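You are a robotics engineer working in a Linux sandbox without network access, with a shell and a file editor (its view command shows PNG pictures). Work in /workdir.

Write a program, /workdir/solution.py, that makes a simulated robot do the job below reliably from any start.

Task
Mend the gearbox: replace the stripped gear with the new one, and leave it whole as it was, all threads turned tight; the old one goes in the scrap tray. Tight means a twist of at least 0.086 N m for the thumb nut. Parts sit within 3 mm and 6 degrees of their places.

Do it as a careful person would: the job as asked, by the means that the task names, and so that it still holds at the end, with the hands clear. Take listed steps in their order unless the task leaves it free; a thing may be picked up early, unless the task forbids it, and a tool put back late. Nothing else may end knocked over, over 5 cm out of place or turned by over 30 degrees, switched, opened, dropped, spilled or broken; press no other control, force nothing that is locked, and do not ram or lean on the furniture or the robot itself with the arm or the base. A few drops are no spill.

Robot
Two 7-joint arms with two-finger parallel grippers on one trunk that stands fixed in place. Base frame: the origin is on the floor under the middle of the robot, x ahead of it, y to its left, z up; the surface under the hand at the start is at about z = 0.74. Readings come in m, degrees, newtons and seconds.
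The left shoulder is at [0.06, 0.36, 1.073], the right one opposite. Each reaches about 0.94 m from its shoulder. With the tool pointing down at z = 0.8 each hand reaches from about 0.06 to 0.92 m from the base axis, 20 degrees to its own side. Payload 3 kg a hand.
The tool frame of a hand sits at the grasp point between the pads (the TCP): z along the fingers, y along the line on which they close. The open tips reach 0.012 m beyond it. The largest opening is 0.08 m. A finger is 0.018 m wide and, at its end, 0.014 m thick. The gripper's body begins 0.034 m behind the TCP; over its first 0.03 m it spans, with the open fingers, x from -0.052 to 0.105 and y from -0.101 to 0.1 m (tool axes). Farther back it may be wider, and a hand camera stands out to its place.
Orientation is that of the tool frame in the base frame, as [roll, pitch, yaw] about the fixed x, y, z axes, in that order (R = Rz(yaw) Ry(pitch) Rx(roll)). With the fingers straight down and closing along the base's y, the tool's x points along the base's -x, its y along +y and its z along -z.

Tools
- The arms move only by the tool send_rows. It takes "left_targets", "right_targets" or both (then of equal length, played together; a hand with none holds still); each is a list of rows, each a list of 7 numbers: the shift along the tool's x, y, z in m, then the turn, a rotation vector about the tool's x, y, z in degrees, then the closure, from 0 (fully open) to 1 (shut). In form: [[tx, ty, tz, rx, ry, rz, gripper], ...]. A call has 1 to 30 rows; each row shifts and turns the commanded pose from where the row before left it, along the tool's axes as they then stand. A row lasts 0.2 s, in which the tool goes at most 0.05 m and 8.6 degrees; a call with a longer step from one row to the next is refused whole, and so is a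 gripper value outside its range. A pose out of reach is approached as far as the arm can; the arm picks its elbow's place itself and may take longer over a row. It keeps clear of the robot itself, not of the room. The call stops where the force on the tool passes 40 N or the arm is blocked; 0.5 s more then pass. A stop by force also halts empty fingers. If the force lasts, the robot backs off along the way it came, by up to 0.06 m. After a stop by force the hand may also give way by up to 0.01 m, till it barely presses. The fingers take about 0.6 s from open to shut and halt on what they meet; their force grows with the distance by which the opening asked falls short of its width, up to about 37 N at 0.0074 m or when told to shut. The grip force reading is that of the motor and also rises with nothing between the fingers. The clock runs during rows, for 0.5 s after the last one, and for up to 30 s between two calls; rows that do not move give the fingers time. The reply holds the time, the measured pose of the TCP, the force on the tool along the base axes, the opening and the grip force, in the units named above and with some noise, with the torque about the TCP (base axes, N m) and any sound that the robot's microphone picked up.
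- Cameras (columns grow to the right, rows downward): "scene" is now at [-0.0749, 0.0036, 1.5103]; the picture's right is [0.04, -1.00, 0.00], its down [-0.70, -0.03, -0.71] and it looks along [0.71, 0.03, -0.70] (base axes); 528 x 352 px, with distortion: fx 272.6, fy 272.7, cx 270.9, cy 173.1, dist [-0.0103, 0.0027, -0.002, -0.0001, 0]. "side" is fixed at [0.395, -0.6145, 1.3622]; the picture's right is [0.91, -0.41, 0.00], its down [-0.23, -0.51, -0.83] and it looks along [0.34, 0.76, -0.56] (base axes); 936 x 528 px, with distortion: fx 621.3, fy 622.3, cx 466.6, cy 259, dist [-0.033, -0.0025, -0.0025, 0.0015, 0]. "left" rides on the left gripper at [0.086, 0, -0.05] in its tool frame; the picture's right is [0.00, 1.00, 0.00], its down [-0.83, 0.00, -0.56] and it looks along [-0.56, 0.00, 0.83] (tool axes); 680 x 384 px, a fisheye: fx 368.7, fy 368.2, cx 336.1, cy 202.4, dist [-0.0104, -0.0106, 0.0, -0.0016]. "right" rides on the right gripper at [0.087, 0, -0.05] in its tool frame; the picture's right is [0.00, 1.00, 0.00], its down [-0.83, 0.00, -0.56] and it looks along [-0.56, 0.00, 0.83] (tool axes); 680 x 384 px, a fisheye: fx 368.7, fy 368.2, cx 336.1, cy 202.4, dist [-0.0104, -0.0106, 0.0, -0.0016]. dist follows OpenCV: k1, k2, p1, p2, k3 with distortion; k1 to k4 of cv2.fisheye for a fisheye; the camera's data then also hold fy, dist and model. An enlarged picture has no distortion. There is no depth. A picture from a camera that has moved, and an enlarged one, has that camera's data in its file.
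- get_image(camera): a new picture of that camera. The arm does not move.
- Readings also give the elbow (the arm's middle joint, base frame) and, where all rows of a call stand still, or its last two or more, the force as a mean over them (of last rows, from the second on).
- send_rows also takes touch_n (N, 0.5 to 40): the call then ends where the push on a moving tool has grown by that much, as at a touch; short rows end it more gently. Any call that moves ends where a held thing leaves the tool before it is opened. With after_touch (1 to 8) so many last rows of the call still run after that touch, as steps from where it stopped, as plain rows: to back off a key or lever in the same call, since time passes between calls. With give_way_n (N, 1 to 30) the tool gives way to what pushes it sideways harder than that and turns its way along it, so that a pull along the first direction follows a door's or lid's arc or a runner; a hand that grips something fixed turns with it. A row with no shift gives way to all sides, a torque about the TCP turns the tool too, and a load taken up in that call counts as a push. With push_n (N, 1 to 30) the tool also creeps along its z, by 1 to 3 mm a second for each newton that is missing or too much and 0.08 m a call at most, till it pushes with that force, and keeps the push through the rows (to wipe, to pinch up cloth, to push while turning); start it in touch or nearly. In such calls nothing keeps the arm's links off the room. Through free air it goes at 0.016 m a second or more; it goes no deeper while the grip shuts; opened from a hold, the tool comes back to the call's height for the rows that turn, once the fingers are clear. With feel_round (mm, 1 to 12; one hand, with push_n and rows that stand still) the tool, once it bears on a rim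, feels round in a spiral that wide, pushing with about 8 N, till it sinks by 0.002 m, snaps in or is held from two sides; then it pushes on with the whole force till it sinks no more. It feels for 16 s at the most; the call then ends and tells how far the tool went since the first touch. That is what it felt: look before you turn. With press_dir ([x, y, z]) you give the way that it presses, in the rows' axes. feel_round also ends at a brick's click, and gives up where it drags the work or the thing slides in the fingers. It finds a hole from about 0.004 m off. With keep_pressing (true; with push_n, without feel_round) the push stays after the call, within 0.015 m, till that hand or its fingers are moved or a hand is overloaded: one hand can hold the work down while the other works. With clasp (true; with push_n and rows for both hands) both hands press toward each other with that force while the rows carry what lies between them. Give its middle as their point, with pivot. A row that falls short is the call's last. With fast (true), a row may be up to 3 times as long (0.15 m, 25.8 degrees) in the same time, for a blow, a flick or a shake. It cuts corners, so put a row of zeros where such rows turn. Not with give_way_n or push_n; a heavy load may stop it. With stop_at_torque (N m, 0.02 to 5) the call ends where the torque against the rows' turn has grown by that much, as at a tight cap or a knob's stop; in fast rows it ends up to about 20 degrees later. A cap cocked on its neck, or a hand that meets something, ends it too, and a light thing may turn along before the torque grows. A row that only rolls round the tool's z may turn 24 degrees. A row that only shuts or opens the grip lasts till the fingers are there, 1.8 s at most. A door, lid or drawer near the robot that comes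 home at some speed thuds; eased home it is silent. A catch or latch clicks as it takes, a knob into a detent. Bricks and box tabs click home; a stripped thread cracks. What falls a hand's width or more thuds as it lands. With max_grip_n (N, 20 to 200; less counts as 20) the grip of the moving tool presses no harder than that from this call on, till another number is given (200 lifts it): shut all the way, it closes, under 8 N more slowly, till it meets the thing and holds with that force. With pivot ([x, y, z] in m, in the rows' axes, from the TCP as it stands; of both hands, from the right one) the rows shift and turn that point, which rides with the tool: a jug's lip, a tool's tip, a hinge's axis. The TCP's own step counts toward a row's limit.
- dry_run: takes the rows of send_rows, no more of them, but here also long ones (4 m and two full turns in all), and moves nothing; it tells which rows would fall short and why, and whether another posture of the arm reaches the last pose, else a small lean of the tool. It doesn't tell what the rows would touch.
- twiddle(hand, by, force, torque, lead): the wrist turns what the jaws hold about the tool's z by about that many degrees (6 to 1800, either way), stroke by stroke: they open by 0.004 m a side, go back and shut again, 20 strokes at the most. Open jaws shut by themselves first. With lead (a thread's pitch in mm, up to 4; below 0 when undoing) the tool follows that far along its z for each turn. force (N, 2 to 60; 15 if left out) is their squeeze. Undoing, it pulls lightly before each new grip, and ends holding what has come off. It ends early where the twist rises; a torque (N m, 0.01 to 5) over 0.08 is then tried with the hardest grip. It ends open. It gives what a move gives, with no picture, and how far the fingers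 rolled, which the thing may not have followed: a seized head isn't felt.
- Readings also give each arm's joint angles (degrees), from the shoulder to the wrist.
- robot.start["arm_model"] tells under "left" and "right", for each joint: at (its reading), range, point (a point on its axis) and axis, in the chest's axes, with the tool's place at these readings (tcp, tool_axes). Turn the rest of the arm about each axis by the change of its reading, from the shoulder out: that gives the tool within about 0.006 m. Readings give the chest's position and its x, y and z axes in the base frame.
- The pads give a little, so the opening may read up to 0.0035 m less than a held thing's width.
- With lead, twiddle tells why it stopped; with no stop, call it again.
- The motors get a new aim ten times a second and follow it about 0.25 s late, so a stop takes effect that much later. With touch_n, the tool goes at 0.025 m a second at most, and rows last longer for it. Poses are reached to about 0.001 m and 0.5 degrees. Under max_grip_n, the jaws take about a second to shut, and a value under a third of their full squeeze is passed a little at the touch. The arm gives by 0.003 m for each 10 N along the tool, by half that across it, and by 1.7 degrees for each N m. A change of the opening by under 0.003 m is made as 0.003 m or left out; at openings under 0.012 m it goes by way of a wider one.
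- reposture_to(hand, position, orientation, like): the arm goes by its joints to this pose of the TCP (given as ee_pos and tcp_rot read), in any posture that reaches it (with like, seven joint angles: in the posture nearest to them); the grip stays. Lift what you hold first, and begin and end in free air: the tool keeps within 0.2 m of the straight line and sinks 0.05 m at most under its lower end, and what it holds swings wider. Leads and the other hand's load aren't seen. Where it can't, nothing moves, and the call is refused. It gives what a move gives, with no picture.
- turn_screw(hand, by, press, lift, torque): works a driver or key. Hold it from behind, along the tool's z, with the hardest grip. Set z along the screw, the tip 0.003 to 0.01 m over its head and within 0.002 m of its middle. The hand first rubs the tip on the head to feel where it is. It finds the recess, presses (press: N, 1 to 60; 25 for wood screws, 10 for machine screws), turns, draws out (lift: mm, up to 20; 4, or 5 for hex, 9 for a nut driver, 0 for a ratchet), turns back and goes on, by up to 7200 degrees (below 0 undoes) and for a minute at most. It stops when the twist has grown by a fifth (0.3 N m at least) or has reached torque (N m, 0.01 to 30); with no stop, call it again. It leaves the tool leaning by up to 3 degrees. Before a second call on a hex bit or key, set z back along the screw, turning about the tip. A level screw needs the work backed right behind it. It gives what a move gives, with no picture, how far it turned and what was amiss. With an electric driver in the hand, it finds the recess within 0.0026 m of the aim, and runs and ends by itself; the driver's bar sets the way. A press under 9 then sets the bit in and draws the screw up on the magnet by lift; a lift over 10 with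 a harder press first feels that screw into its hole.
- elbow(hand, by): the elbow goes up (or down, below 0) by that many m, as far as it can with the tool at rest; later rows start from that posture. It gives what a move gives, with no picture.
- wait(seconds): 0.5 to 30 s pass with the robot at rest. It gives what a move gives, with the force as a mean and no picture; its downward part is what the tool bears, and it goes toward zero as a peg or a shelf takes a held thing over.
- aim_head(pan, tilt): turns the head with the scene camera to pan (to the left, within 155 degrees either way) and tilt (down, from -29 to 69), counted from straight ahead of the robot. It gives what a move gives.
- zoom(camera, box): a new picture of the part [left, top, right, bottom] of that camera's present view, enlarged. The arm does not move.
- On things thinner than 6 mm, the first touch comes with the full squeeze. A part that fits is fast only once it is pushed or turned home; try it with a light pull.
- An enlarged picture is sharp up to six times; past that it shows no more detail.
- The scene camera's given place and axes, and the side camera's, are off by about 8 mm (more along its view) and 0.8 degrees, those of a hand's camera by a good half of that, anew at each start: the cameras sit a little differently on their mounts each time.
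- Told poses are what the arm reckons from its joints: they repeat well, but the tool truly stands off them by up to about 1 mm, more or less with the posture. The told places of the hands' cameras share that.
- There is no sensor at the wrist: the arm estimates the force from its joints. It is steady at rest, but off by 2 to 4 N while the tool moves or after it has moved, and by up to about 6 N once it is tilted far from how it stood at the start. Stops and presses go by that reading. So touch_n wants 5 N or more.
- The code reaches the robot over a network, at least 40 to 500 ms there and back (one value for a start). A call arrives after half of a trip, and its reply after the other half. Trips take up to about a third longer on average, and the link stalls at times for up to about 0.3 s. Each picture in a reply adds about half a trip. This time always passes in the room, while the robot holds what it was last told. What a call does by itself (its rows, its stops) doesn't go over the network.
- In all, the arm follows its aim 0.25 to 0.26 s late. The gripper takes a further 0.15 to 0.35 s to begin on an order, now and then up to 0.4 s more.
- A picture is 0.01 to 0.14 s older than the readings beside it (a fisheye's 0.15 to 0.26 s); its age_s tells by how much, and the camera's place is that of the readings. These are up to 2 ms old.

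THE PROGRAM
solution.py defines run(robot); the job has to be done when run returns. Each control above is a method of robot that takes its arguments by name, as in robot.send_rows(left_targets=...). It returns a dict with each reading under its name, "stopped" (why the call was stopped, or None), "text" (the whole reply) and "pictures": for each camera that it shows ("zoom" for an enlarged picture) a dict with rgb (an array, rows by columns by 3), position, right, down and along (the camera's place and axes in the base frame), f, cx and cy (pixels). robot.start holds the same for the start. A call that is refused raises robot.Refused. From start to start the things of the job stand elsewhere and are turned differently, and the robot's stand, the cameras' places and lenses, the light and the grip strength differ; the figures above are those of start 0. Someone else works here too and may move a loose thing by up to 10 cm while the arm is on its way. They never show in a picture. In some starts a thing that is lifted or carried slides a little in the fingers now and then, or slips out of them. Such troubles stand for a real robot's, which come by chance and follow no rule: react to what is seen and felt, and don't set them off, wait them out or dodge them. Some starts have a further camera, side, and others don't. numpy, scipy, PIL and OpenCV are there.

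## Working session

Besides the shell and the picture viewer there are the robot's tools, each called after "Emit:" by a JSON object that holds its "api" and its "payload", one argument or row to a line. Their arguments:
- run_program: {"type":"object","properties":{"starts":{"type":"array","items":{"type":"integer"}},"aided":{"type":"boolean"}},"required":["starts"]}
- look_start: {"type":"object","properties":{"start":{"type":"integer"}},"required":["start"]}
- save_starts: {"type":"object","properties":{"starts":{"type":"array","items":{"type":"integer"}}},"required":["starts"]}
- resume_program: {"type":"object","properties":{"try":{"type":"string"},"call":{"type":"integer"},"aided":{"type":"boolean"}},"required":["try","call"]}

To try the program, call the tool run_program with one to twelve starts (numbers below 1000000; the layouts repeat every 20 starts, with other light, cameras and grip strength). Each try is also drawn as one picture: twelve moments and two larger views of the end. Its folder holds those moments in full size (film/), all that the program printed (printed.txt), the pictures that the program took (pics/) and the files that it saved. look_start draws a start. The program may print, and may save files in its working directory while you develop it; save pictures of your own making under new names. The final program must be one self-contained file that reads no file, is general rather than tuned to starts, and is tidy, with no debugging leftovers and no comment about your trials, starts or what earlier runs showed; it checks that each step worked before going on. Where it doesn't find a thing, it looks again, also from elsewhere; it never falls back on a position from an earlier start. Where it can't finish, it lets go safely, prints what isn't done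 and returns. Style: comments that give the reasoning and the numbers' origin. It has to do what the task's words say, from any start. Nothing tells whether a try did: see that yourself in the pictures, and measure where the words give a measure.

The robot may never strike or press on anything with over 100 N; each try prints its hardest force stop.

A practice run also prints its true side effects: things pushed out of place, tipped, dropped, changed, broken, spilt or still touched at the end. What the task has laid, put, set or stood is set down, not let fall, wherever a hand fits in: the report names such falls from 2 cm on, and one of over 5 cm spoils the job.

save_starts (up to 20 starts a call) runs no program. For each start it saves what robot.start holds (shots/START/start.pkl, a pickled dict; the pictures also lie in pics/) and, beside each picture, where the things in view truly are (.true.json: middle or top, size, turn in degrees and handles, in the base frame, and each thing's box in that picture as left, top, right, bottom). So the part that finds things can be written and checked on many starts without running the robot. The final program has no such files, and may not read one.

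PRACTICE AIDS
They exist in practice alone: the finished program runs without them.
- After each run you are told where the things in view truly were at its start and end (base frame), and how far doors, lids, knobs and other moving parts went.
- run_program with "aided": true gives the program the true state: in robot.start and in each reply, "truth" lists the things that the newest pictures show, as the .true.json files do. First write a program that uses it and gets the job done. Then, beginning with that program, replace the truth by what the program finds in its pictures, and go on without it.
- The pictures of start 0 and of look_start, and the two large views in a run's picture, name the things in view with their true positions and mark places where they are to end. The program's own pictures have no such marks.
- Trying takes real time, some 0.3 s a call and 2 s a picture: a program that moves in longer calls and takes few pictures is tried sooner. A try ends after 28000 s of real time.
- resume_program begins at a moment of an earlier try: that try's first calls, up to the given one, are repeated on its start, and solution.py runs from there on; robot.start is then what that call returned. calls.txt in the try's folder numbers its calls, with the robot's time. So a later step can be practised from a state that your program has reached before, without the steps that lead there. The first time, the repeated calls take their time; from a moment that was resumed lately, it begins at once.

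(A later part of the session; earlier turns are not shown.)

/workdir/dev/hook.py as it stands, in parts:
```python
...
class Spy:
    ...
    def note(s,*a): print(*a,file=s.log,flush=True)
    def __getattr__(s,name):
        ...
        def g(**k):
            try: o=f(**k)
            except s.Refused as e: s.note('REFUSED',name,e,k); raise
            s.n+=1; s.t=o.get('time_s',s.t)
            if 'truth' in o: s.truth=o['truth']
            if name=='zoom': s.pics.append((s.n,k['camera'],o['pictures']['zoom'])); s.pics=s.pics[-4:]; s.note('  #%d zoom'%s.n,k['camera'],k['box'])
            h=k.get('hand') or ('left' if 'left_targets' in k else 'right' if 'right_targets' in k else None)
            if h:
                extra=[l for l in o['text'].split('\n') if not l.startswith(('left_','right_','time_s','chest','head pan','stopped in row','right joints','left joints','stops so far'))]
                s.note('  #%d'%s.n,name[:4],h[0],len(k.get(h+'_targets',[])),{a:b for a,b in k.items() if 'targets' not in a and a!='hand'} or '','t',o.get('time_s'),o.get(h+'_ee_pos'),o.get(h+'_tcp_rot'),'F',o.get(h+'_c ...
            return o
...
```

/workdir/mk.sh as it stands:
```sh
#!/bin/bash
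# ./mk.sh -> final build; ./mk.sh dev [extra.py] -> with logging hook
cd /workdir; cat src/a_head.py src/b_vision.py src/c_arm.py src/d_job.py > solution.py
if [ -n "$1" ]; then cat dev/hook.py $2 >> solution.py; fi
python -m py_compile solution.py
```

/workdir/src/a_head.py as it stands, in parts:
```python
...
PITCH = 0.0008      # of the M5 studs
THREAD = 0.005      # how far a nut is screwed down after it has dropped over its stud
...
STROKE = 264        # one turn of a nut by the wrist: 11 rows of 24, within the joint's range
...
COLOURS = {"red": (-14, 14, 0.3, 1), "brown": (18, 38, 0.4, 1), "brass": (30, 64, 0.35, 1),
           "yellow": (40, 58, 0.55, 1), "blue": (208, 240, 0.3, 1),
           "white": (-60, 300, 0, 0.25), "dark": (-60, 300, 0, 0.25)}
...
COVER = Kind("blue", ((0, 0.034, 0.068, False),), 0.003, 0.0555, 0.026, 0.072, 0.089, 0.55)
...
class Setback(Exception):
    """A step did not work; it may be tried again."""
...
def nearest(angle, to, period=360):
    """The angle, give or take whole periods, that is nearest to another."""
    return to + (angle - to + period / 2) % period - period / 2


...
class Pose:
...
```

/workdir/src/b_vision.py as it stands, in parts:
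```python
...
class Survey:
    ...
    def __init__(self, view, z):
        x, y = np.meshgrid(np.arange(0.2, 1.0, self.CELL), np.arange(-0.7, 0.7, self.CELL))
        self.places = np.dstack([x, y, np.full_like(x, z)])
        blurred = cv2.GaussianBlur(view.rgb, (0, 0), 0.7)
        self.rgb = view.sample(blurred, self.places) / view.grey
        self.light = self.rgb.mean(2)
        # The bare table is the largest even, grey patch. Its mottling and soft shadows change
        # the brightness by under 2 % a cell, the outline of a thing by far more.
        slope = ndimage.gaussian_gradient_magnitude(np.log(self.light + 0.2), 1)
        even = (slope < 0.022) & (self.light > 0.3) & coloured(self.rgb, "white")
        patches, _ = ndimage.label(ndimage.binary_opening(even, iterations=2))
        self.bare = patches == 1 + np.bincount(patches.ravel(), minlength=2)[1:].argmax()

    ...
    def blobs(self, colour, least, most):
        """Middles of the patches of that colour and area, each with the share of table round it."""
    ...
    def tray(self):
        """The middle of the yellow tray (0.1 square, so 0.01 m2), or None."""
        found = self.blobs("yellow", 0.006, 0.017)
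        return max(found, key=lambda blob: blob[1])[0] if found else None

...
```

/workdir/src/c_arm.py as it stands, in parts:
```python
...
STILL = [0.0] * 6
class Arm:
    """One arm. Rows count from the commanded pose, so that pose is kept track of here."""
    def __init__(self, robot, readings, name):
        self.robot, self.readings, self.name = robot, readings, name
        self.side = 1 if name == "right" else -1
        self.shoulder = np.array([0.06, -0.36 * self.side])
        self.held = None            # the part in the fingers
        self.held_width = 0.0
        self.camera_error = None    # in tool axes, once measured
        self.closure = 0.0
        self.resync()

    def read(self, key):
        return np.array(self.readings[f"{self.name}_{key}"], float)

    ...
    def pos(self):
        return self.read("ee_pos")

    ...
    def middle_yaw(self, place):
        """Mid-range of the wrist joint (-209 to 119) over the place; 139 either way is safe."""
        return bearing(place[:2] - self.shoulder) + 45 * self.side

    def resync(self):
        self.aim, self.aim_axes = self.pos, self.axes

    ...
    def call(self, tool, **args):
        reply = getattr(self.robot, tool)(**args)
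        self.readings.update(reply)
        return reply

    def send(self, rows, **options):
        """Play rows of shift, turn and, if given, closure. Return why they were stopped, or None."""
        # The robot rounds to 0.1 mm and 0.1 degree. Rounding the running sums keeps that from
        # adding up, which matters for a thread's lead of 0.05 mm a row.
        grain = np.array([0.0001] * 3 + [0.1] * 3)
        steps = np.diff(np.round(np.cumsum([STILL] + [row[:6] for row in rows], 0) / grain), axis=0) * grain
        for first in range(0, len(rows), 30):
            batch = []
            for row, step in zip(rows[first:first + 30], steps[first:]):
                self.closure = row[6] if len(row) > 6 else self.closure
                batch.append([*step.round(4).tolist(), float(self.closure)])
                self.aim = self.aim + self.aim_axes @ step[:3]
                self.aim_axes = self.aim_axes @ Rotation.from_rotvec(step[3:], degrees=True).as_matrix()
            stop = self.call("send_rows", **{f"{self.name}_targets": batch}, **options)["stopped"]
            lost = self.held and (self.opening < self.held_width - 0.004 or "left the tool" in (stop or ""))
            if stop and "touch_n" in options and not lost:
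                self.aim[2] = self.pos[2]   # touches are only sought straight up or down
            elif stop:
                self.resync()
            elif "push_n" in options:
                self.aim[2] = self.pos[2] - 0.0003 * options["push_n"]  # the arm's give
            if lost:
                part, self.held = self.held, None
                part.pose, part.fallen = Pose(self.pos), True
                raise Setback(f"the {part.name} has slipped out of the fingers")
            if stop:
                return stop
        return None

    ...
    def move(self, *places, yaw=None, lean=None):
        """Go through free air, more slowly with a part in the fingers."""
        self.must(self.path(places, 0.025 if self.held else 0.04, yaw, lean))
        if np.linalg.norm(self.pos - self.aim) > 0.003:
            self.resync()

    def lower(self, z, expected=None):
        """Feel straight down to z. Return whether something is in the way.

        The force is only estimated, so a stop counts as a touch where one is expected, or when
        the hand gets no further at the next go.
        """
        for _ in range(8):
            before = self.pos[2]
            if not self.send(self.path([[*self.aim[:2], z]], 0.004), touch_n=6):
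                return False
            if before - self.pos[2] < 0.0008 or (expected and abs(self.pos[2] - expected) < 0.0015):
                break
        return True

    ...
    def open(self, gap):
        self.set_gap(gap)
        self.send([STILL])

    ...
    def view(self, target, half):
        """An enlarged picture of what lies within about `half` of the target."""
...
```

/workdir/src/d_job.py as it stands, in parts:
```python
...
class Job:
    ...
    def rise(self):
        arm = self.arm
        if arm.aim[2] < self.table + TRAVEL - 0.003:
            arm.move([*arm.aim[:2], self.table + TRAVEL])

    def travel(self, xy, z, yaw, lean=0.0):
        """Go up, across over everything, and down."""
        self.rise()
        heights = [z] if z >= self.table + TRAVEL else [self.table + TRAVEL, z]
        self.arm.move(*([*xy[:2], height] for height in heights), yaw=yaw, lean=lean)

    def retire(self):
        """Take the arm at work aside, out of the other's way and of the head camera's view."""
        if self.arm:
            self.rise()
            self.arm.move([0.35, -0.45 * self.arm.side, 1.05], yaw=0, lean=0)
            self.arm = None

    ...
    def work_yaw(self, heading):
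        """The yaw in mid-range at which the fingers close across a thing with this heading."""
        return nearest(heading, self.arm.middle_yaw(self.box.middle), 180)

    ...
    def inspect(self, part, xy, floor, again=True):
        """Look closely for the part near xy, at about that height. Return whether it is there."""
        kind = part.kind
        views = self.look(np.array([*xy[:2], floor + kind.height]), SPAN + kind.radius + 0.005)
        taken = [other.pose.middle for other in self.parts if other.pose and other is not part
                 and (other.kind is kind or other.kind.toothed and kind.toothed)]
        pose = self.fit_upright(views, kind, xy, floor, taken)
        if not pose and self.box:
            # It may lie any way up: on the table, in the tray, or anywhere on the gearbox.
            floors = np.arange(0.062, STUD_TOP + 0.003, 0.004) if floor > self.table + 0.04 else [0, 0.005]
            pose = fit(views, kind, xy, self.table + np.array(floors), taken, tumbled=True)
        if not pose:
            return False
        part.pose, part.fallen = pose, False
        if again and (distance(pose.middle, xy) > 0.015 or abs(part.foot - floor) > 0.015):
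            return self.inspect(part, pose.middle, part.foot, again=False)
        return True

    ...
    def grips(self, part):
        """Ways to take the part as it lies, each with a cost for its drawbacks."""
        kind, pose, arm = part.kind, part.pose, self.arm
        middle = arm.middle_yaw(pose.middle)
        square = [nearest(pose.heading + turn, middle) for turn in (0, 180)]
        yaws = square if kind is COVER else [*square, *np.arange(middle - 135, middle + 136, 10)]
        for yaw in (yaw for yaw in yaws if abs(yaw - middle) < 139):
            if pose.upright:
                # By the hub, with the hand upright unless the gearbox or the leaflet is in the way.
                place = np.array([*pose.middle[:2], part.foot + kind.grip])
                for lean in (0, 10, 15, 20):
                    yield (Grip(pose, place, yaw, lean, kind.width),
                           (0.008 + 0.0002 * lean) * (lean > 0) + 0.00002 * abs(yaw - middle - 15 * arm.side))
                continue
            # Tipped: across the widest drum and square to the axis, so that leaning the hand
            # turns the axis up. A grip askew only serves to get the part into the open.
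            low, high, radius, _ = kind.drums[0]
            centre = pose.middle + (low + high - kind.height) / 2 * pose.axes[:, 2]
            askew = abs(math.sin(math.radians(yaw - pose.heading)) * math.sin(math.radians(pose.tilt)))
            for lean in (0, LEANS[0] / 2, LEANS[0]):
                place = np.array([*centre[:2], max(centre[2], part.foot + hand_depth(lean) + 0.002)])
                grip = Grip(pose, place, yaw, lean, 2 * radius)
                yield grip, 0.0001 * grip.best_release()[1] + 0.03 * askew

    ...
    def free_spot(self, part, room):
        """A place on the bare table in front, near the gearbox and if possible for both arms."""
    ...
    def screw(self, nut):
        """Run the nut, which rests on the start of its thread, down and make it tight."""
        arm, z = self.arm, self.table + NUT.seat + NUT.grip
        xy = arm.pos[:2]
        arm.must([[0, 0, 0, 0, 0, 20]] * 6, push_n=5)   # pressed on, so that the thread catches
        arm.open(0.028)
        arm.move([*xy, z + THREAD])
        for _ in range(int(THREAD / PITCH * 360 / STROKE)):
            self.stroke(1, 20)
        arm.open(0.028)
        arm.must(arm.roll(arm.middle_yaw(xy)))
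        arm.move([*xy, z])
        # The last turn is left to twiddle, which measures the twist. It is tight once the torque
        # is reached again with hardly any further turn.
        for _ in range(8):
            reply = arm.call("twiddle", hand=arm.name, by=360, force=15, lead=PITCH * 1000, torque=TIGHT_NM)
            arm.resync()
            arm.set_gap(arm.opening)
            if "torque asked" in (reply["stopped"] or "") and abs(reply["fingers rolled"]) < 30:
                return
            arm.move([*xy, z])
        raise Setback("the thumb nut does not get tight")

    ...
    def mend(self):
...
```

```bash
cd /workdir && python - <<'E'
import re
def sub(f,a,b):
    s=open(f).read(); assert s.count(a)==1,(f,a,s.count(a)); open(f,'w').write(s.replace(a,b))
sub('src/a_head.py','"yellow": (40, 58, 0.55, 1)','"yellow": (34, 58, 0.55, 1)')
sub('src/b_vision.py','self.blobs("yellow", 0.006, 0.017)','self.blobs("yellow", 0.008, 0.015)')
sub('src/b_vision.py','np.arange(0.2, 1.0, self.CELL)','np.arange(0.26, 1.0, self.CELL)')
sub('src/c_arm.py','Pose(self.pos), True','Pose(self.pos, part.pose.heading), True')
sub('src/c_arm.py','''        self.closure = 0.0
        self.resync()
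''','''        self.rest_joints = None
        self.closure = 0.0
        self.resync()
''')
sub('src/c_arm.py','''    def lower(self, z, expected=None):''','''    def rest(self):
        """Go aside, always in the same posture: left to itself the elbow wanders into the view."""
        self.move([0.35, -0.45 * self.side, 1.05], yaw=0, lean=0)
        joints = self.read("joint angles")
        if self.rest_joints is None:
            self.rest_joints = joints
        elif np.abs(joints - self.rest_joints).max() > 10:
            self.call("reposture_to", hand=self.name, position=self.pos.tolist(),
                      orientation=self.read("tcp_rot").tolist(), like=self.rest_joints.tolist())
            self.resync()

    def lower(self, z, expected=None):''')
sub('src/d_job.py','self.arm.move([0.35, -0.45 * self.arm.side, 1.05], yaw=0, lean=0)','self.arm.rest()')
sub('src/d_job.py','for _ in range(int(THREAD / PITCH * 360 / STROKE)):','for _ in range(int(THREAD / PITCH * 360 / STROKE) - 1):')
sub('src/d_job.py','''        part.pose, part.fallen = pose, False
''','''        if kind is COVER:   # it looks the same from both ends, but is to go back as it was
            pose.heading = nearest(pose.heading, part.pose.heading, 180)
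        part.pose, part.fallen = pose, False
''')
sub('src/d_job.py','''        square = [nearest(pose.heading + turn, middle) for turn in (0, 180)]
        yaws = square if kind is COVER else [*square, *np.arange(middle - 135, middle + 136, 10)]
        for yaw in (yaw for yaw in yaws if abs(yaw - middle) < 139):
''','''        square = [nearest(pose.heading + self.work_yaw(self.box.heading) - self.box.heading + turn, middle)
                  for turn in (0, 180)]     # the first of them keeps the cover the same way round
        yaws = [yaw for yaw in square if abs(yaw - middle) < 139]
        for yaw in yaws[:1] if kind is COVER else [*yaws, *np.arange(middle - 135, middle + 136, 10)]:
''')
sub('dev/hook.py',"""'op',o.get(h+'_opening'),""","""'op',o.get(h+'_opening'),'J',[round(x) for x in o.get(h+'_joint angles',[])],""")
E
cat > dev/stress.py <<'E'

# ---- stress: emulated slips and deliberate tipping
import random
_R=random.Random(); _S={'left':0}
_send=Arm.send
def _slip_send(s,rows,**k):
    plan=_S.get('plan')
    if s.held and plan and not k and len(rows)>1:
        plan['calls']-=1
        if plan['calls']<0:
            _S['plan']=None; part=s.held; cut=_R.randrange(0,len(rows)); gap=float(np.clip(1-(s.opening+0.012)/0.08,0,1))
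            s.robot.note('STRESS slip',part.name,'row',cut,'of',len(rows),'from',s.pos)
            rows=[list(r[:6]) for r in rows]+[STILL]*6
            rows=[[*r,1 if i<cut or i>cut+2 else gap] for i,r in enumerate(rows)][:30]
    return _send(s,rows,**k)
Arm.send=_slip_send
_pick=Job.pick; _park=Job.park
def _spick(s,part):
    key=(id(part),part.on_axis if part is not s.new else 0); _S['plan']=None
    if key not in _S:
        _S[key]=1; u=_R.random()
        if u<P_SLIP: _S['plan']={'calls':_R.choice([0,1,1])}
        elif u<P_SLIP+P_TIP and part.kind is not COVER and (part.on_axis or part is s.new): _S['tip']=part
    _pick(s,part)
    if _S.get('tip') is part:
        _S['tip']=None; arm=s.arm; xy=s.free_spot(part,0.13); mid=arm.middle_yaw(xy); yaw=mid+_R.uniform(-60,60); lean=55; h=_R.uniform(0.03,0.07)
        s.robot.note('STRESS tip',part.name,xy.round(3),round(yaw),round(h,3))
        s.travel(xy,s.table+h+0.015,yaw,lean); arm.open(0.06); s.rise(); part.pose,part.fallen=Pose(np.array([*xy[:2],s.table])),True
        raise Setback('tipped on purpose')
Job.pick=_spick
def experiment(job):
    global P_SLIP,P_TIP
    _R.seed(str(job.robot.start['left_ee_pos'])+SEED); P_SLIP,P_TIP=_R.choice(MODES)
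    job.robot.note('STRESS mode',P_SLIP,P_TIP); job.mend()
SEED='a'; MODES=[(0.35,0.0),(0.0,0.6),(0.2,0.3)]
E
python dev/mock.py 2>&1 | tail -8; ./mk.sh dev dev/stress.py
```

```text
 pick output gear left -90 0; down [ 0.53 -0.13] -90 0 0
 pick stripped gear right 90 0; down [ 0.68 -0.14] 90 0 0
 pick new gear left -70 0; pick output gear left -106 0; pick spacer left -104 0; pick cover left -90 0; pick thumb nut left 20 -28; down [0.45 0.13] -211 55 90
 pick thumb nut left -211 -28; down [0.45 0.13] -211 55 0
 pick thumb nut left -91 0; pick thumb nut left 20 -28; down [0.44 0.05] -219 55 90
 pick thumb nut left -219 -28; down [0.44 0.05] -219 55 0
 pick thumb nut left -99 0;The gearbox is mended.
calls 314
```

Emit:
{"api": "run_program", "payload": {
  "starts": [7,8,10,12,14,16,17,19,1,4,6,15],
  "aided": true
}}

```text
start 7: the program ran to its end; ended at 4235 s after 772 calls; force stops 0; side effects: none; picture: runs/017_start7/film.png
truly, at the start (base frame, m): new gear middle [0.395, 0.009, 0.754], turned -170.0 degrees; gearbox cover middle [0.592, -0.046, 0.829], turned -90.0 degrees; thumb nut middle [0.592, 0.007, 0.852], turned -90.0 degrees; thumb nut middle [0.592, -0.099, 0.852], turned -90.0 degrees; scrap tray top [0.635, -0.208, 0.744], turned -88.0 degrees; inner ring middle [0.58, -0.356, 0.753], turned -90.0 degrees; rear rim half middle [0.58, -0.449, 0.773], turned -90.0 degrees; crawler tyre middle [0.71, -0.401, 0.76], turned -90.0 degrees; scrap tray middle [0.635, -0.208, 0.751], turned 92.0 degrees; front rim half middle [0.71, -0.541, 0.75], turned -90.0 degrees; model jerry can middle [0.559, 0.444, 0.772], turned -90.0 degrees; spot lamp middle [0.492, 0.44, 0.765], turned -90.0 degrees; bead ring middle [0.704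, -0.641, 0.744], turned -90.0 degrees; cooler lid middle [0.637, 0.465, 0.755], turned -90.0 degrees; spot lamp middle [0.492, 0.49, 0.765], turned -90.0 degrees; model jerry can middle [0.559, 0.512, 0.772], turned -90.0 degrees
truly, at the end (base frame, m): new gear middle [0.592, -0.037, 0.819], turned 174.0 degrees; gearbox cover middle [0.592, -0.045, 0.829], turned -91.0 degrees; thumb nut middle [0.592, 0.007, 0.852], turned -11.0 degrees; thumb nut middle [0.55, 0.076, 0.746], turned -44.0 degrees; stripped gear middle [0.633, -0.206, 0.758], turned -47.0 degrees; scrap tray top [0.635, -0.208, 0.744], turned -88.0 degrees; spot lamp middle [0.492, 0.44, 0.765], turned -90.0 degrees; spot lamp middle [0.492, 0.49, 0.765], turned -90.0 degrees; spot lamp middle [0.492, 0.54, 0.765], turned -90.0 degrees; model jerry can middle [0.559, 0.444, 0.772], turned -90.0 degrees; model jerry can middle [0.559, 0.512, 0.772], turned -90.0 degrees; model jerry can middle [0.559, 0.58, 0.772], turned -90.0 degrees; rear rim half middle [0.58, -0.449, 0.773], turned -90.0 degrees; inner ring middle [0.58, -0.356, 0.753], turned -90.0 degrees; cooler lid middle [0.637, 0.465, 0.755], turned -90.0 degrees; model cooler middle [0.637, 0.565, 0.762], turned -90.0 degrees
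Setback: tipped on purpose.
Setback: tipped on purpose.
Setback: tipped on purpose.
Setback: tipped on purpose.
Setback: the thumb nut does not get tight.
Setback: the thumb nut does not get tight.
Setback: the thumb nut does not get tight.
Setback: the thumb nut does not get tight.
Setback: the thumb nut does not get tight.
Setback: the thumb nut does not get tight.
Setback: the thumb nut does not get tight.
Setback: the thumb nut does not get tight.
Setback: the thumb nut does not get tight.
Setback: the thumb nut does not get tight.
Stopped: gave up on the thumb nut. Not done: put on the thumb nut, put on the thumb nut, check on the stripped gear

start 8: the program ran to its end; ended at 937 s after 367 calls; force stops 1, the hardest at 40 N; side effects: none; picture: runs/017_start8/film.png
truly, at the start (base frame, m): new gear middle [0.492, -0.124, 0.754], turned -140.0 degrees; gearbox cover middle [0.592, -0.096, 0.829], turned -90.0 degrees; thumb nut middle [0.592, -0.043, 0.852], turned -90.0 degrees; thumb nut middle [0.592, -0.149, 0.852], turned -90.0 degrees; scrap tray top [0.523, -0.27, 0.744], turned 90.0 degrees; inner ring middle [0.58, -0.406, 0.753], turned -90.0 degrees; rear rim half middle [0.58, -0.499, 0.773], turned -90.0 degrees; scrap tray middle [0.523, -0.27, 0.751], turned -90.0 degrees; crawler tyre middle [0.71, -0.451, 0.76], turned -90.0 degrees; spot lamp middle [0.492, 0.39, 0.765], turned -90.0 degrees; model jerry can middle [0.559, 0.394, 0.772], turned -90.0 degrees
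truly, at the end (base frame, m): new gear middle [0.592, -0.087, 0.819], turned -90.0 degrees; gearbox cover middle [0.593, -0.096, 0.829], turned -90.0 degrees; thumb nut middle [0.592, -0.043, 0.852], turned -40.0 degrees; thumb nut middle [0.592, -0.149, 0.852], turned 3.0 degrees; stripped gear middle [0.523, -0.268, 0.758], turned -90.0 degrees; scrap tray top [0.523, -0.27, 0.744], turned 90.0 degrees; spot lamp middle [0.492, 0.44, 0.765], turned -90.0 degrees; spot lamp middle [0.492, 0.49, 0.765], turned -90.0 degrees; spot lamp middle [0.492, 0.39, 0.765], turned -90.0 degrees; model jerry can middle [0.559, 0.462, 0.772], turned -90.0 degrees; model jerry can middle [0.559, 0.394, 0.772], turned -90.0 degrees; model jerry can middle [0.559, 0.53, 0.772], turned -90.0 degrees; inner ring middle [0.58, -0.406, 0.753], turned -90.0 degrees; rear rim half middle [0.58, -0.499, 0.773], turned -90.0 degrees; scrap tray middle [0.523, -0.27, 0.751], turned -90.0 degrees; cooler lid middle [0.637, 0.415, 0.755], turned -90.0 degrees
Setback: tipped on purpose.
Setback: the fingers do not get round the cover.
Setback: the thumb nut has slipped out of the fingers.
Setback: the right arm was stopped: stopped in row 27 (right hand): the force on the tool passed its limit at 40 N (the readings are from after the stop); the commanded pose is now the measured one.
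The gearbox is mended.

start 10: the program ran to its end; ended at 1052 s after 415 calls; force stops 0; side effects: gb worn was dropped, not set down; picture: runs/017_start10/film.png
truly, at the start (base frame, m): new gear middle [0.49, 0.147, 0.754], turned -74.0 degrees; gearbox cover middle [0.692, 0.054, 0.829], turned -90.0 degrees; thumb nut middle [0.692, 0.107, 0.852], turned -90.0 degrees; thumb nut middle [0.692, 0.001, 0.852], turned -90.0 degrees; scrap tray top [0.581, -0.057, 0.744], turned 114.0 degrees; inner ring middle [0.68, -0.256, 0.753], turned -90.0 degrees; rear rim half middle [0.68, -0.349, 0.773], turned -90.0 degrees; crawler tyre middle [0.81, -0.301, 0.76], turned -90.0 degrees; scrap tray middle [0.581, -0.057, 0.751], turned -66.0 degrees; front rim half middle [0.81, -0.441, 0.75], turned -90.0 degrees; spot lamp middle [0.592, 0.54, 0.765], turned -90.0 degrees
truly, at the end (base frame, m): new gear middle [0.692, 0.063, 0.819], turned 126.0 degrees; gearbox cover middle [0.692, 0.054, 0.829], turned -91.0 degrees; thumb nut middle [0.692, 0.107, 0.852], turned 116.0 degrees; thumb nut middle [0.692, 0.001, 0.852], turned -32.0 degrees; stripped gear middle [0.563, -0.06, 0.757], turned 159.0 degrees; scrap tray top [0.58, -0.054, 0.744], turned 113.0 degrees; spot lamp middle [0.592, 0.54, 0.765], turned -90.0 degrees; spot lamp middle [0.592, 0.59, 0.765], turned -90.0 degrees; spot lamp middle [0.592, 0.64, 0.765], turned -90.0 degrees; model jerry can middle [0.659, 0.544, 0.772], turned -90.0 degrees; model jerry can middle [0.659, 0.612, 0.772], turned -90.0 degrees
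Setback: tipped on purpose.
Setback: the thumb nut is nowhere to be seen.
Setback: tipped on purpose.
Setback: tipped on purpose.
Setback: tipped on purpose.
The gearbox is mended.

start 12: the program ran to its end; ended at 1282 s after 726 calls; force stops 0; side effects: none; picture: runs/017_start12/film.png
truly, at the start (base frame, m): new gear middle [0.466, -0.108, 0.754], turned 53.0 degrees; gearbox cover middle [0.642, -0.046, 0.829], turned -90.0 degrees; thumb nut middle [0.642, 0.007, 0.852], turned -90.0 degrees; thumb nut middle [0.642, -0.099, 0.852], turned -90.0 degrees; scrap tray top [0.698, -0.22, 0.744], turned 110.0 degrees; inner ring middle [0.63, -0.356, 0.753], turned -90.0 degrees; scrap tray middle [0.698, -0.22, 0.751], turned -70.0 degrees; rear rim half middle [0.63, -0.449, 0.773], turned -90.0 degrees; crawler tyre middle [0.76, -0.401, 0.76], turned -90.0 degrees
truly, at the end (base frame, m): new gear middle [0.642, -0.037, 0.819], turned 82.0 degrees; output gear middle [0.642, -0.067, 0.823], turned -91.0 degrees; brass spacer middle [0.642, -0.067, 0.837], turned -113.0 degrees; gearbox cover middle [0.67, 0.016, 0.806], turned -126.0 degrees; thumb nut middle [0.491, -0.032, 0.746], turned 43.0 degrees; thumb nut middle [0.494, 0.03, 0.746], turned 46.0 degrees; stripped gear middle [0.699, -0.221, 0.758], turned -90.0 degrees; scrap tray top [0.698, -0.22, 0.744], turned 110.0 degrees; spot lamp middle [0.542, 0.44, 0.765], turned -90.0 degrees; spot lamp middle [0.542, 0.49, 0.765], turned -90.0 degrees; spot lamp middle [0.542, 0.54, 0.765], turned -90.0 degrees; model jerry can middle [0.609, 0.444, 0.772], turned -90.0 degrees; model jerry can middle [0.609, 0.512, 0.772], turned -90.0 degrees; model jerry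 can middle [0.609, 0.58, 0.772], turned -90.0 degrees; rear rim half middle [0.63, -0.449, 0.773], turned -90.0 degrees; inner ring middle [0.63, -0.356, 0.753], turned -90.0 degrees
Setback: tipped on purpose.
Setback: tipped on purpose.
Setback: tipped on purpose.
Setback: the cover has slipped out of the fingers.
Setback: the cover is nowhere to be seen.
Setback: the cover is nowhere to be seen.
Setback: the cover is nowhere to be seen.
Setback: the cover is nowhere to be seen.
Setback: the cover is nowhere to be seen.
Setback: the cover is nowhere to be seen.
Setback: the cover is nowhere to be seen.
Setback: the cover is nowhere to be seen.
Setback: the cover is nowhere to be seen.
Stopped: gave up on the cover. Not done: put on the cover, put on the thumb nut, put on the thumb nut, check on the stripped gear

start 14: the program ran to its end; ended at 973 s after 391 calls; force stops 0; side effects: none; picture: runs/017_start14/film.png
truly, at the start (base frame, m): new gear middle [0.515, 0.241, 0.754], turned 101.0 degrees; gearbox cover middle [0.592, 0.054, 0.829], turned -90.0 degrees; thumb nut middle [0.592, 0.107, 0.852], turned -90.0 degrees; thumb nut middle [0.592, 0.001, 0.852], turned -90.0 degrees; scrap tray top [0.571, -0.108, 0.744], turned -132.0 degrees; inner ring middle [0.58, -0.256, 0.753], turned -90.0 degrees; crawler tyre middle [0.71, -0.301, 0.76], turned -90.0 degrees; scrap tray middle [0.571, -0.108, 0.751], turned 48.0 degrees; model jerry can middle [0.559, 0.544, 0.772], turned -90.0 degrees; spot lamp middle [0.492, 0.54, 0.765], turned -90.0 degrees; rear rim half middle [0.58, -0.349, 0.773], turned -90.0 degrees; gearbox leaflet middle [0.849, 0.137, 0.873], turned -71.0 degrees; cooler lid middle [0.637, 0.565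, 0.755], turned -90.0 degrees; spot lamp middle [0.492, 0.59, 0.765], turned -90.0 degrees; model jerry can middle [0.559, 0.612, 0.772], turned -90.0 degrees; front rim half middle [0.71, -0.441, 0.75], turned -90.0 degrees
truly, at the end (base frame, m): new gear middle [0.592, 0.063, 0.819], turned 87.0 degrees; gearbox cover middle [0.593, 0.054, 0.829], turned -90.0 degrees; thumb nut middle [0.592, 0.107, 0.852], turned -36.0 degrees; thumb nut middle [0.592, 0.001, 0.852], turned 13.0 degrees; stripped gear middle [0.571, -0.111, 0.758], turned -90.0 degrees; scrap tray top [0.571, -0.108, 0.744], turned -132.0 degrees; spot lamp middle [0.492, 0.54, 0.765], turned -90.0 degrees; spot lamp middle [0.492, 0.59, 0.765], turned -90.0 degrees; model jerry can middle [0.559, 0.544, 0.772], turned -90.0 degrees; spot lamp middle [0.492, 0.64, 0.765], turned -90.0 degrees; model jerry can middle [0.559, 0.612, 0.772], turned -90.0 degrees; rear rim half middle [0.58, -0.349, 0.773], turned -90.0 degrees; model jerry can middle [0.559, 0.68, 0.772], turned -90.0 degrees; inner ring middle [0.58, -0.256, 0.753], turned -90.0 degrees; cooler lid middle [0.637, 0.565, 0.755], turned -90.0 degrees
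Setback: the thumb nut has slipped out of the fingers.
Setback: the cover has slipped out of the fingers.
Setback: the spacer has slipped out of the fingers.
Setback: the new gear has slipped out of the fingers.
Setback: the fingers missed the cover.
The gearbox is mended.

start 16: the program ran to its end; ended at 1073 s after 581 calls; force stops 0; side effects: none; picture: runs/017_start16/film.png
truly, at the start (base frame, m): new gear middle [0.474, 0.151, 0.754], turned 137.0 degrees; gearbox cover middle [0.592, 0.054, 0.829], turned -90.0 degrees; thumb nut middle [0.592, 0.107, 0.852], turned -90.0 degrees; thumb nut middle [0.592, 0.001, 0.852], turned -90.0 degrees; scrap tray top [0.546, -0.122, 0.744], turned 89.0 degrees; scrap tray middle [0.546, -0.122, 0.751], turned -91.0 degrees; inner ring middle [0.58, -0.256, 0.753], turned -90.0 degrees; crawler tyre middle [0.71, -0.301, 0.76], turned -90.0 degrees; rear rim half middle [0.58, -0.349, 0.773], turned -90.0 degrees; gearbox leaflet middle [0.833, 0.151, 0.873], turned -71.0 degrees; spot lamp middle [0.492, 0.54, 0.765], turned -90.0 degrees; model jerry can middle [0.559, 0.544, 0.772], turned -90.0 degrees; front rim half middle [0.71, -0.441, 0.75], turned -90.0 degrees
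truly, at the end (base frame, m): new gear middle [0.474, 0.151, 0.754], turned 137.0 degrees; output gear middle [0.592, 0.033, 0.823], turned -90.0 degrees; gearbox cover middle [0.592, 0.053, 0.845], turned -90.0 degrees; thumb nut middle [0.425, 0.042, 0.746], turned -57.0 degrees; thumb nut middle [0.439, -0.015, 0.746], turned 45.0 degrees; stripped gear middle [0.592, 0.063, 0.819], turned -90.0 degrees; scrap tray top [0.546, -0.122, 0.744], turned 89.0 degrees; spot lamp middle [0.492, 0.54, 0.765], turned -90.0 degrees; spot lamp middle [0.492, 0.59, 0.765], turned -90.0 degrees; model jerry can middle [0.559, 0.544, 0.772], turned -90.0 degrees; spot lamp middle [0.492, 0.64, 0.765], turned -90.0 degrees; model jerry can middle [0.559, 0.612, 0.772], turned -90.0 degrees; rear rim half middle [0.58, -0.349, 0.773], turned -90.0 degrees; model jerry can middle [0.559, 0.68, 0.772], turned -90.0 degrees; inner ring middle [0.58, -0.256, 0.753], turned -90.0 degrees; cooler lid middle [0.637, 0.565, 0.755], turned -90.0 degrees
Setback: tipped on purpose.
Setback: the cover has slipped out of the fingers.
Setback: the cover is nowhere to be seen.
Setback: the cover is nowhere to be seen.
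Setback: the cover is nowhere to be seen.
Setback: the cover is nowhere to be seen.
Setback: the cover is nowhere to be seen.
Setback: the fingers missed the cover.
Setback: the cover is nowhere to be seen.
Setback: the cover is nowhere to be seen.
Setback: the cover is nowhere to be seen.
Stopped: gave up on the cover. Not done: take off the cover, take off the spacer, take off the output gear, scrap the stripped gear, put on the new gear, put on the output gear, put on the spacer, put on the cover, put on the thumb nut, put on the thumb nut, check on the stripped gear

start 17: the program ran to its end; ended at 864 s after 350 calls; force stops 0; side effects: none; picture: runs/017_start17/film.png
truly, at the start (base frame, m): new gear middle [0.64, 0.202, 0.754], turned -25.0 degrees; gearbox cover middle [0.642, 0.054, 0.829], turned -90.0 degrees; thumb nut middle [0.642, 0.107, 0.852], turned -90.0 degrees; thumb nut middle [0.642, 0.001, 0.852], turned -90.0 degrees; scrap tray top [0.681, -0.15, 0.744], turned 78.0 degrees; spot lamp middle [0.542, 0.54, 0.765], turned -90.0 degrees; scrap tray middle [0.681, -0.15, 0.751], turned -102.0 degrees; inner ring middle [0.63, -0.256, 0.753], turned -90.0 degrees; model jerry can middle [0.609, 0.544, 0.772], turned -90.0 degrees; spot lamp middle [0.542, 0.59, 0.765], turned -90.0 degrees; crawler tyre middle [0.76, -0.301, 0.76], turned -90.0 degrees; rear rim half middle [0.63, -0.349, 0.773], turned -90.0 degrees; model jerry can middle [0.609, 0.612, 0.772], turned -90.0 degrees; cooler lid middle [0.687, 0.565, 0.755], turned -90.0 degrees; spot lamp middle [0.542, 0.64, 0.765], turned -90.0 degrees
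truly, at the end (base frame, m): new gear middle [0.642, 0.063, 0.819], turned -109.0 degrees; gearbox cover middle [0.642, 0.053, 0.829], turned -90.0 degrees; thumb nut middle [0.642, 0.107, 0.852], turned -37.0 degrees; thumb nut middle [0.642, 0.001, 0.852], turned -32.0 degrees; stripped gear middle [0.679, -0.148, 0.758], turned -90.0 degrees; scrap tray top [0.681, -0.15, 0.744], turned 78.0 degrees; spot lamp middle [0.542, 0.54, 0.765], turned -90.0 degrees; spot lamp middle [0.542, 0.59, 0.765], turned -90.0 degrees; spot lamp middle [0.542, 0.64, 0.765], turned -90.0 degrees; model jerry can middle [0.609, 0.544, 0.772], turned -90.0 degrees; model jerry can middle [0.609, 0.612, 0.772], turned -90.0 degrees; rear rim half middle [0.63, -0.349, 0.773], turned -90.0 degrees; model jerry can middle [0.609, 0.68, 0.772], turned -90.0 degrees
Setback: the thumb nut has slipped out of the fingers.
Setback: the cover has slipped out of the fingers.
Setback: the spacer has slipped out of the fingers.
Setback: the fingers missed the new gear.
Setback: the output gear has slipped out of the fingers.
The gearbox is mended.

start 19: the program ran to its end; ended at 796 s after 335 calls; force stops 0; side effects: gb worn was dropped, not set down; picture: runs/017_start19/film.png
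truly, at the start (base frame, m): new gear middle [0.555, 0.288, 0.754], turned -160.0 degrees; gearbox cover middle [0.592, 0.054, 0.829], turned -90.0 degrees; thumb nut middle [0.592, 0.107, 0.852], turned -90.0 degrees; thumb nut middle [0.592, 0.001, 0.852], turned -90.0 degrees; scrap tray top [0.64, -0.127, 0.744], turned -33.0 degrees; scrap tray middle [0.64, -0.127, 0.751], turned 147.0 degrees; inner ring middle [0.58, -0.256, 0.753], turned -90.0 degrees; crawler tyre middle [0.71, -0.301, 0.76], turned -90.0 degrees; rear rim half middle [0.58, -0.349, 0.773], turned -90.0 degrees; gearbox leaflet middle [0.885, 0.06, 0.873], turned -97.0 degrees
truly, at the end (base frame, m): new gear middle [0.325, 0.219, 0.754], turned -113.0 degrees; output gear middle [0.457, 0.176, 0.748], turned -85.0 degrees; brass spacer middle [0.351, 0.2, 0.746], turned -16.0 degrees; gearbox cover middle [0.431, -0.063, 0.757], turned -90.0 degrees; thumb nut middle [0.439, 0.053, 0.746], turned 0.0 degrees; thumb nut middle [0.442, 0.12, 0.746], turned 0.0 degrees; stripped gear middle [0.644, -0.12, 0.758], turned -90.0 degrees; scrap tray top [0.64, -0.127, 0.744], turned -33.0 degrees; rear rim half middle [0.58, -0.349, 0.773], turned -90.0 degrees; spot lamp middle [0.492, 0.54, 0.765], turned -90.0 degrees; inner ring middle [0.58, -0.256, 0.753], turned -90.0 degrees; model jerry can middle [0.559, 0.544, 0.772], turned -90.0 degrees; spot lamp middle [0.492, 0.59, 0.765], turned -90.0 degrees
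Setback: the thumb nut has slipped out of the fingers.
Setback: the cover has slipped out of the fingers.
Setback: the spacer has slipped out of the fingers.
Setback: the stripped gear has slipped out of the fingers.
Setback: the fingers missed the output gear.
Setback: the fingers missed the output gear.
Setback: the fingers missed the output gear.
Setback: the fingers do not get round the output gear.
Setback: the fingers missed the output gear.
Setback: the fingers do not get round the output gear.
Setback: the fingers missed the output gear.
Setback: the fingers missed the output gear.
Stopped: gave up on the output gear. Not done: put on the output gear, put on the spacer, put on the cover, put on the thumb nut, put on the thumb nut, check on the stripped gear
Setback: it found no way there; nothing moved.

start 1: the program ran to its end; ended at 670 s after 347 calls; force stops 9, the hardest at 40 N; side effects: none; picture: runs/017_start1/film.png
truly, at the start (base frame, m): new gear middle [0.526, 0.13, 0.754], turned 110.0 degrees; gearbox cover middle [0.592, -0.096, 0.829], turned -90.0 degrees; thumb nut middle [0.592, -0.043, 0.852], turned -90.0 degrees; thumb nut middle [0.592, -0.149, 0.852], turned -90.0 degrees; scrap tray top [0.627, -0.258, 0.744], turned 92.0 degrees; inner ring middle [0.58, -0.406, 0.753], turned -90.0 degrees; model jerry can middle [0.559, 0.394, 0.772], turned -90.0 degrees; scrap tray middle [0.627, -0.258, 0.751], turned -88.0 degrees; rear rim half middle [0.58, -0.499, 0.773], turned -90.0 degrees; spot lamp middle [0.492, 0.39, 0.765], turned -90.0 degrees; cooler lid middle [0.637, 0.415, 0.755], turned -90.0 degrees; crawler tyre middle [0.71, -0.451, 0.76], turned -90.0 degrees; model jerry can middle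 [0.559, 0.462, 0.772], turned -90.0 degrees; model fire extinguisher middle [0.719, 0.425, 0.772], turned -90.0 degrees; spot lamp middle [0.492, 0.44, 0.765], turned -90.0 degrees; spot lamp middle [0.492, 0.49, 0.765], turned -90.0 degrees
truly, at the end (base frame, m): new gear middle [0.592, -0.087, 0.819], turned 92.0 degrees; output gear middle [0.592, -0.117, 0.823], turned -89.0 degrees; brass spacer middle [0.592, -0.116, 0.837], turned -100.0 degrees; gearbox cover middle [0.511, -0.038, 0.757], turned -91.0 degrees; thumb nut middle [0.441, -0.097, 0.746], turned 44.0 degrees; thumb nut middle [0.412, -0.25, 0.746], turned 28.0 degrees; stripped gear middle [0.629, -0.257, 0.758], turned 59.0 degrees; scrap tray top [0.627, -0.258, 0.744], turned 92.0 degrees; spot lamp middle [0.492, 0.44, 0.765], turned -90.0 degrees; spot lamp middle [0.492, 0.49, 0.765], turned -90.0 degrees; spot lamp middle [0.492, 0.39, 0.765], turned -90.0 degrees; model jerry can middle [0.559, 0.462, 0.772], turned -90.0 degrees; model jerry can middle [0.559, 0.394, 0.772], turned -90.0 degrees; model jerry can middle [0.559, 0.53, 0.772], turned -90.0 degrees; inner ring middle [0.58, -0.406, 0.753], turned -90.0 degrees; rear rim half middle [0.58, -0.499, 0.773], turned -90.0 degrees
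Setback: tipped on purpose.
Setback: tipped on purpose.
Setback: tipped on purpose.
Setback: the cover has slipped out of the fingers.
Setback: the right arm was stopped: stopped in row 13 (right hand): the force on the tool passed its limit at 40 N (the readings are from after the stop); the commanded pose is now the measured one.
Setback: the right arm was stopped: stopped in row 16 (right hand): the force on the tool passed its limit at 40 N (the readings are from after the stop); the commanded pose is now the measured one.
Setback: the right arm was stopped: stopped in row 16 (right hand): the force on the tool passed its limit at 40 N (the readings are from after the stop); the commanded pose is now the measured one.
Setback: the right arm was stopped: stopped in row 16 (right hand): the force on the tool passed its limit at 40 N (the readings are from after the stop); the commanded pose is now the measured one.
Setback: the right arm was stopped: stopped in row 16 (right hand): the force on the tool passed its limit at 40 N (the readings are from after the stop); the commanded pose is now the measured one.
Setback: the right arm was stopped: stopped in row 16 (right hand): the force on the tool passed its limit at 40 N (the readings are from after the stop); the commanded pose is now the measured one.
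Setback: the right arm was stopped: stopped in row 16 (right hand): the force on the tool passed its limit at 40 N (the readings are from after the stop); the commanded pose is now the measured one.
Setback: the right arm was stopped: stopped in row 16 (right hand): the force on the tool passed its limit at 40 N (the readings are from after the stop); the commanded pose is now the measured one.
Setback: the right arm was stopped: stopped in row 16 (right hand): the force on the tool passed its limit at 40 N (the readings are from after the stop); the commanded pose is now the measured one.
Stopped: gave up on the cover. Not done: put on the cover, put on the thumb nut, put on the thumb nut, check on the stripped gear

start 4: the program ran to its end; ended at 624 s after 308 calls; force stops 0; side effects: none; picture: runs/017_start4/film.png
truly, at the start (base frame, m): new gear middle [0.689, 0.104, 0.754], turned -144.0 degrees; gearbox cover middle [0.592, 0.054, 0.829], turned -90.0 degrees; thumb nut middle [0.592, 0.107, 0.852], turned -90.0 degrees; thumb nut middle [0.592, 0.001, 0.852], turned -90.0 degrees; scrap tray top [0.622, -0.145, 0.744], turned -27.0 degrees; inner ring middle [0.58, -0.256, 0.753], turned -90.0 degrees; scrap tray middle [0.622, -0.145, 0.751], turned 153.0 degrees; rear rim half middle [0.58, -0.349, 0.773], turned -90.0 degrees; crawler tyre middle [0.71, -0.301, 0.76], turned -90.0 degrees; gearbox leaflet middle [0.878, 0.013, 0.873], turned -103.0 degrees; front rim half middle [0.71, -0.441, 0.75], turned -90.0 degrees; model jerry can middle [0.559, 0.544, 0.772], turned -90.0 degrees; cooler lid middle [0.637, 0.565, 0.755], turned -90.0 degrees; spot lamp middle [0.492, 0.54, 0.765], turned -90.0 degrees; model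 fire extinguisher middle [0.719, 0.575, 0.772], turned -90.0 degrees
truly, at the end (base frame, m): new gear middle [0.689, 0.104, 0.754], turned -144.0 degrees; output gear middle [0.445, -0.204, 0.748], turned -156.0 degrees; brass spacer middle [0.425, -0.088, 0.745], turned -70.0 degrees; gearbox cover middle [0.441, 0.182, 0.757], turned -90.0 degrees; thumb nut middle [0.392, 0.074, 0.746], turned 7.0 degrees; thumb nut middle [0.423, -0.061, 0.746], turned -19.0 degrees; stripped gear middle [0.31, 0.386, 0.754], turned -59.0 degrees; scrap tray top [0.622, -0.145, 0.744], turned -27.0 degrees; spot lamp middle [0.492, 0.54, 0.765], turned -90.0 degrees; spot lamp middle [0.492, 0.59, 0.765], turned -90.0 degrees; model jerry can middle [0.559, 0.544, 0.772], turned -90.0 degrees; spot lamp middle [0.492, 0.64, 0.765], turned -90.0 degrees; model jerry can middle [0.559, 0.612, 0.772], turned -90.0 degrees; rear rim half middle [0.58, -0.349, 0.773], turned -90.0 degrees; model jerry can middle [0.559, 0.68, 0.772], turned -90.0 degrees; inner ring middle [0.58, -0.256, 0.753], turned -90.0 degrees
Setback: tipped on purpose.
Setback: tipped on purpose.
Setback: tipped on purpose.
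Setback: tipped on purpose.
Setback: tipped on purpose.
Setback: the fingers missed the stripped gear.
Setback: the fingers missed the stripped gear.
Setback: the fingers missed the stripped gear.
Setback: the fingers missed the stripped gear.
Setback: the fingers missed the stripped gear.
Setback: the fingers missed the stripped gear.
Setback: the fingers missed the stripped gear.
Setback: the fingers missed the stripped gear.
Setback: the fingers missed the stripped gear.
Stopped: gave up on the stripped gear. Not done: scrap the stripped gear, put on the new gear, put on the output gear, put on the spacer, put on the cover, put on the thumb nut, put on the thumb nut, check on the stripped gear

start 6: the program ran to its end; ended at 664 s after 352 calls; force stops 6, the hardest at 44 N; side effects: none; picture: runs/017_start6/film.png
truly, at the start (base frame, m): new gear middle [0.672, 0.094, 0.754], turned 15.0 degrees; gearbox cover middle [0.592, 0.004, 0.829], turned -90.0 degrees; thumb nut middle [0.592, 0.057, 0.852], turned -90.0 degrees; thumb nut middle [0.592, -0.049, 0.852], turned -90.0 degrees; scrap tray top [0.646, -0.195, 0.744], turned 64.0 degrees; inner ring middle [0.58, -0.306, 0.753], turned -90.0 degrees; rear rim half middle [0.58, -0.399, 0.773], turned -90.0 degrees; scrap tray middle [0.646, -0.195, 0.751], turned -116.0 degrees; crawler tyre middle [0.71, -0.351, 0.76], turned -90.0 degrees; model jerry can middle [0.559, 0.494, 0.772], turned -90.0 degrees; spot lamp middle [0.492, 0.49, 0.765], turned -90.0 degrees; cooler lid middle [0.637, 0.515, 0.755], turned -90.0 degrees; model fire extinguisher middle [0.719, 0.525, 0.772], turned -90.0 degrees; front rim half middle [0.71, -0.491, 0.75], turned -90.0 degrees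; model jerry can middle [0.559, 0.562, 0.772], turned -90.0 degrees; gearbox leaflet middle [0.901, 0.042, 0.873], turned -87.0 degrees
truly, at the end (base frame, m): new gear middle [0.672, 0.094, 0.754], turned 15.0 degrees; output gear middle [0.483, -0.169, 0.748], turned -76.0 degrees; brass spacer middle [0.449, -0.169, 0.745], turned -151.0 degrees; gearbox cover middle [0.52, 0.194, 0.757], turned -90.0 degrees; thumb nut middle [0.398, 0.082, 0.749], turned 4.0 degrees; thumb nut middle [0.399, -0.042, 0.746], turned 56.0 degrees; stripped gear middle [0.303, -0.303, 0.754], turned -113.0 degrees; scrap tray top [0.646, -0.195, 0.744], turned 64.0 degrees; spot lamp middle [0.492, 0.49, 0.765], turned -90.0 degrees; spot lamp middle [0.492, 0.54, 0.765], turned -90.0 degrees; spot lamp middle [0.492, 0.59, 0.765], turned -90.0 degrees; model jerry can middle [0.559, 0.494, 0.772], turned -90.0 degrees; model jerry can middle [0.559, 0.562, 0.772], turned -90.0 degrees; rear rim half middle [0.58, -0.399, 0.773], turned -90.0 degrees; model jerry can middle [0.559, 0.63, 0.772], turned -90.0 degrees; inner ring middle [0.58, -0.306, 0.753], turned -90.0 degrees
Setback: tipped on purpose.
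Setback: tipped on purpose.
Setback: tipped on purpose.
Setback: tipped on purpose.
Setback: the left arm was stopped: stopped in row 3 (left hand): the force on the tool passed its limit at 44 N (the readings are from after the stop) (hand on the other arm); the commanded pose is now the measured one.
Setback: the left arm was stopped: stopped in row 3 (right hand): the force on the tool passed its limit at 40 N (the readings are from after the stop); the commanded pose is now the measured one.
Setback: the left arm was stopped: stopped in row 2 (right hand): the force on the tool passed its limit at 40 N (the readings are from after the stop) (hand on the other arm); the commanded pose is now the measured one.
Setback: the left arm was stopped: stopped in row 2 (right hand): the force on the tool passed its limit at 40 N (the readings are from after the stop); the commanded pose is now the measured one.
Setback: the left arm was stopped: stopped in row 2 (right hand): the force on the tool passed its limit at 40 N (the readings are from after the stop); the commanded pose is now the measured one.
Setback: the left arm was stopped: stopped in row 2 (right hand): the force on the tool passed its limit at 40 N (the readings are from after the stop); the commanded pose is now the measured one.
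Setback: tipped on purpose.
Setback: the fingers missed the stripped gear.
Setback: the fingers missed the stripped gear.
Setback: the fingers missed the stripped gear.
Setback: the fingers missed the stripped gear.
Setback: the fingers missed the stripped gear.
Setback: the fingers missed the stripped gear.
Setback: the fingers missed the stripped gear.
Setback: the fingers missed the stripped gear.
Setback: the fingers missed the stripped gear.
Stopped: gave up on the stripped gear. Not done: scrap the stripped gear, put on the new gear, put on the output gear, put on the spacer, put on the cover, put on the thumb nut, put on the thumb nut, check on the stripped gear

start 15: the program ran to its end; ended at 1264 s after 635 calls; force stops 0; side effects: gb worn was dropped, not set down; picture: runs/017_start15/film.png
truly, at the start (base frame, m): new gear middle [0.609, 0.263, 0.754], turned 108.0 degrees; gearbox cover middle [0.642, 0.054, 0.829], turned -90.0 degrees; thumb nut middle [0.642, 0.107, 0.852], turned -90.0 degrees; thumb nut middle [0.642, 0.001, 0.852], turned -90.0 degrees; scrap tray top [0.671, -0.135, 0.744], turned 106.0 degrees; scrap tray middle [0.671, -0.135, 0.751], turned -74.0 degrees; inner ring middle [0.63, -0.256, 0.753], turned -90.0 degrees; rear rim half middle [0.63, -0.349, 0.773], turned -90.0 degrees; crawler tyre middle [0.76, -0.301, 0.76], turned -90.0 degrees; spot lamp middle [0.542, 0.54, 0.765], turned -90.0 degrees
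truly, at the end (base frame, m): new gear middle [0.642, 0.063, 0.819], turned 89.0 degrees; gearbox cover middle [0.643, 0.053, 0.829], turned -90.0 degrees; thumb nut middle [0.578, 0.084, 0.746], turned -2.0 degrees; thumb nut middle [0.492, -0.007, 0.746], turned -2.0 degrees; stripped gear middle [0.679, -0.136, 0.758], turned -90.0 degrees; scrap tray top [0.671, -0.135, 0.744], turned 106.0 degrees; spot lamp middle [0.542, 0.54, 0.765], turned -90.0 degrees; spot lamp middle [0.542, 0.59, 0.765], turned -90.0 degrees; spot lamp middle [0.542, 0.64, 0.765], turned -90.0 degrees; model jerry can middle [0.609, 0.544, 0.772], turned -90.0 degrees; model jerry can middle [0.609, 0.612, 0.772], turned -90.0 degrees; rear rim half middle [0.63, -0.349, 0.773], turned -90.0 degrees; model jerry can middle [0.609, 0.68, 0.772], turned -90.0 degrees
Setback: the thumb nut has slipped out of the fingers.
Setback: the cover has slipped out of the fingers.
Setback: the stripped gear has slipped out of the fingers.
Setback: the fingers missed the output gear.
Setback: the thumb nut has slipped out of the fingers.
Setback: the thumb nut is nowhere to be seen.
Setback: the thumb nut is nowhere to be seen.
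Setback: the thumb nut is nowhere to be seen.
Setback: the thumb nut is nowhere to be seen.
Setback: the thumb nut is nowhere to be seen.
Setback: the thumb nut is nowhere to be seen.
Setback: the thumb nut is nowhere to be seen.
Setback: the thumb nut is nowhere to be seen.
Setback: the thumb nut is nowhere to be seen.
Stopped: gave up on the thumb nut. Not done: put on the thumb nut, put on the thumb nut, check on the stripped gear
```

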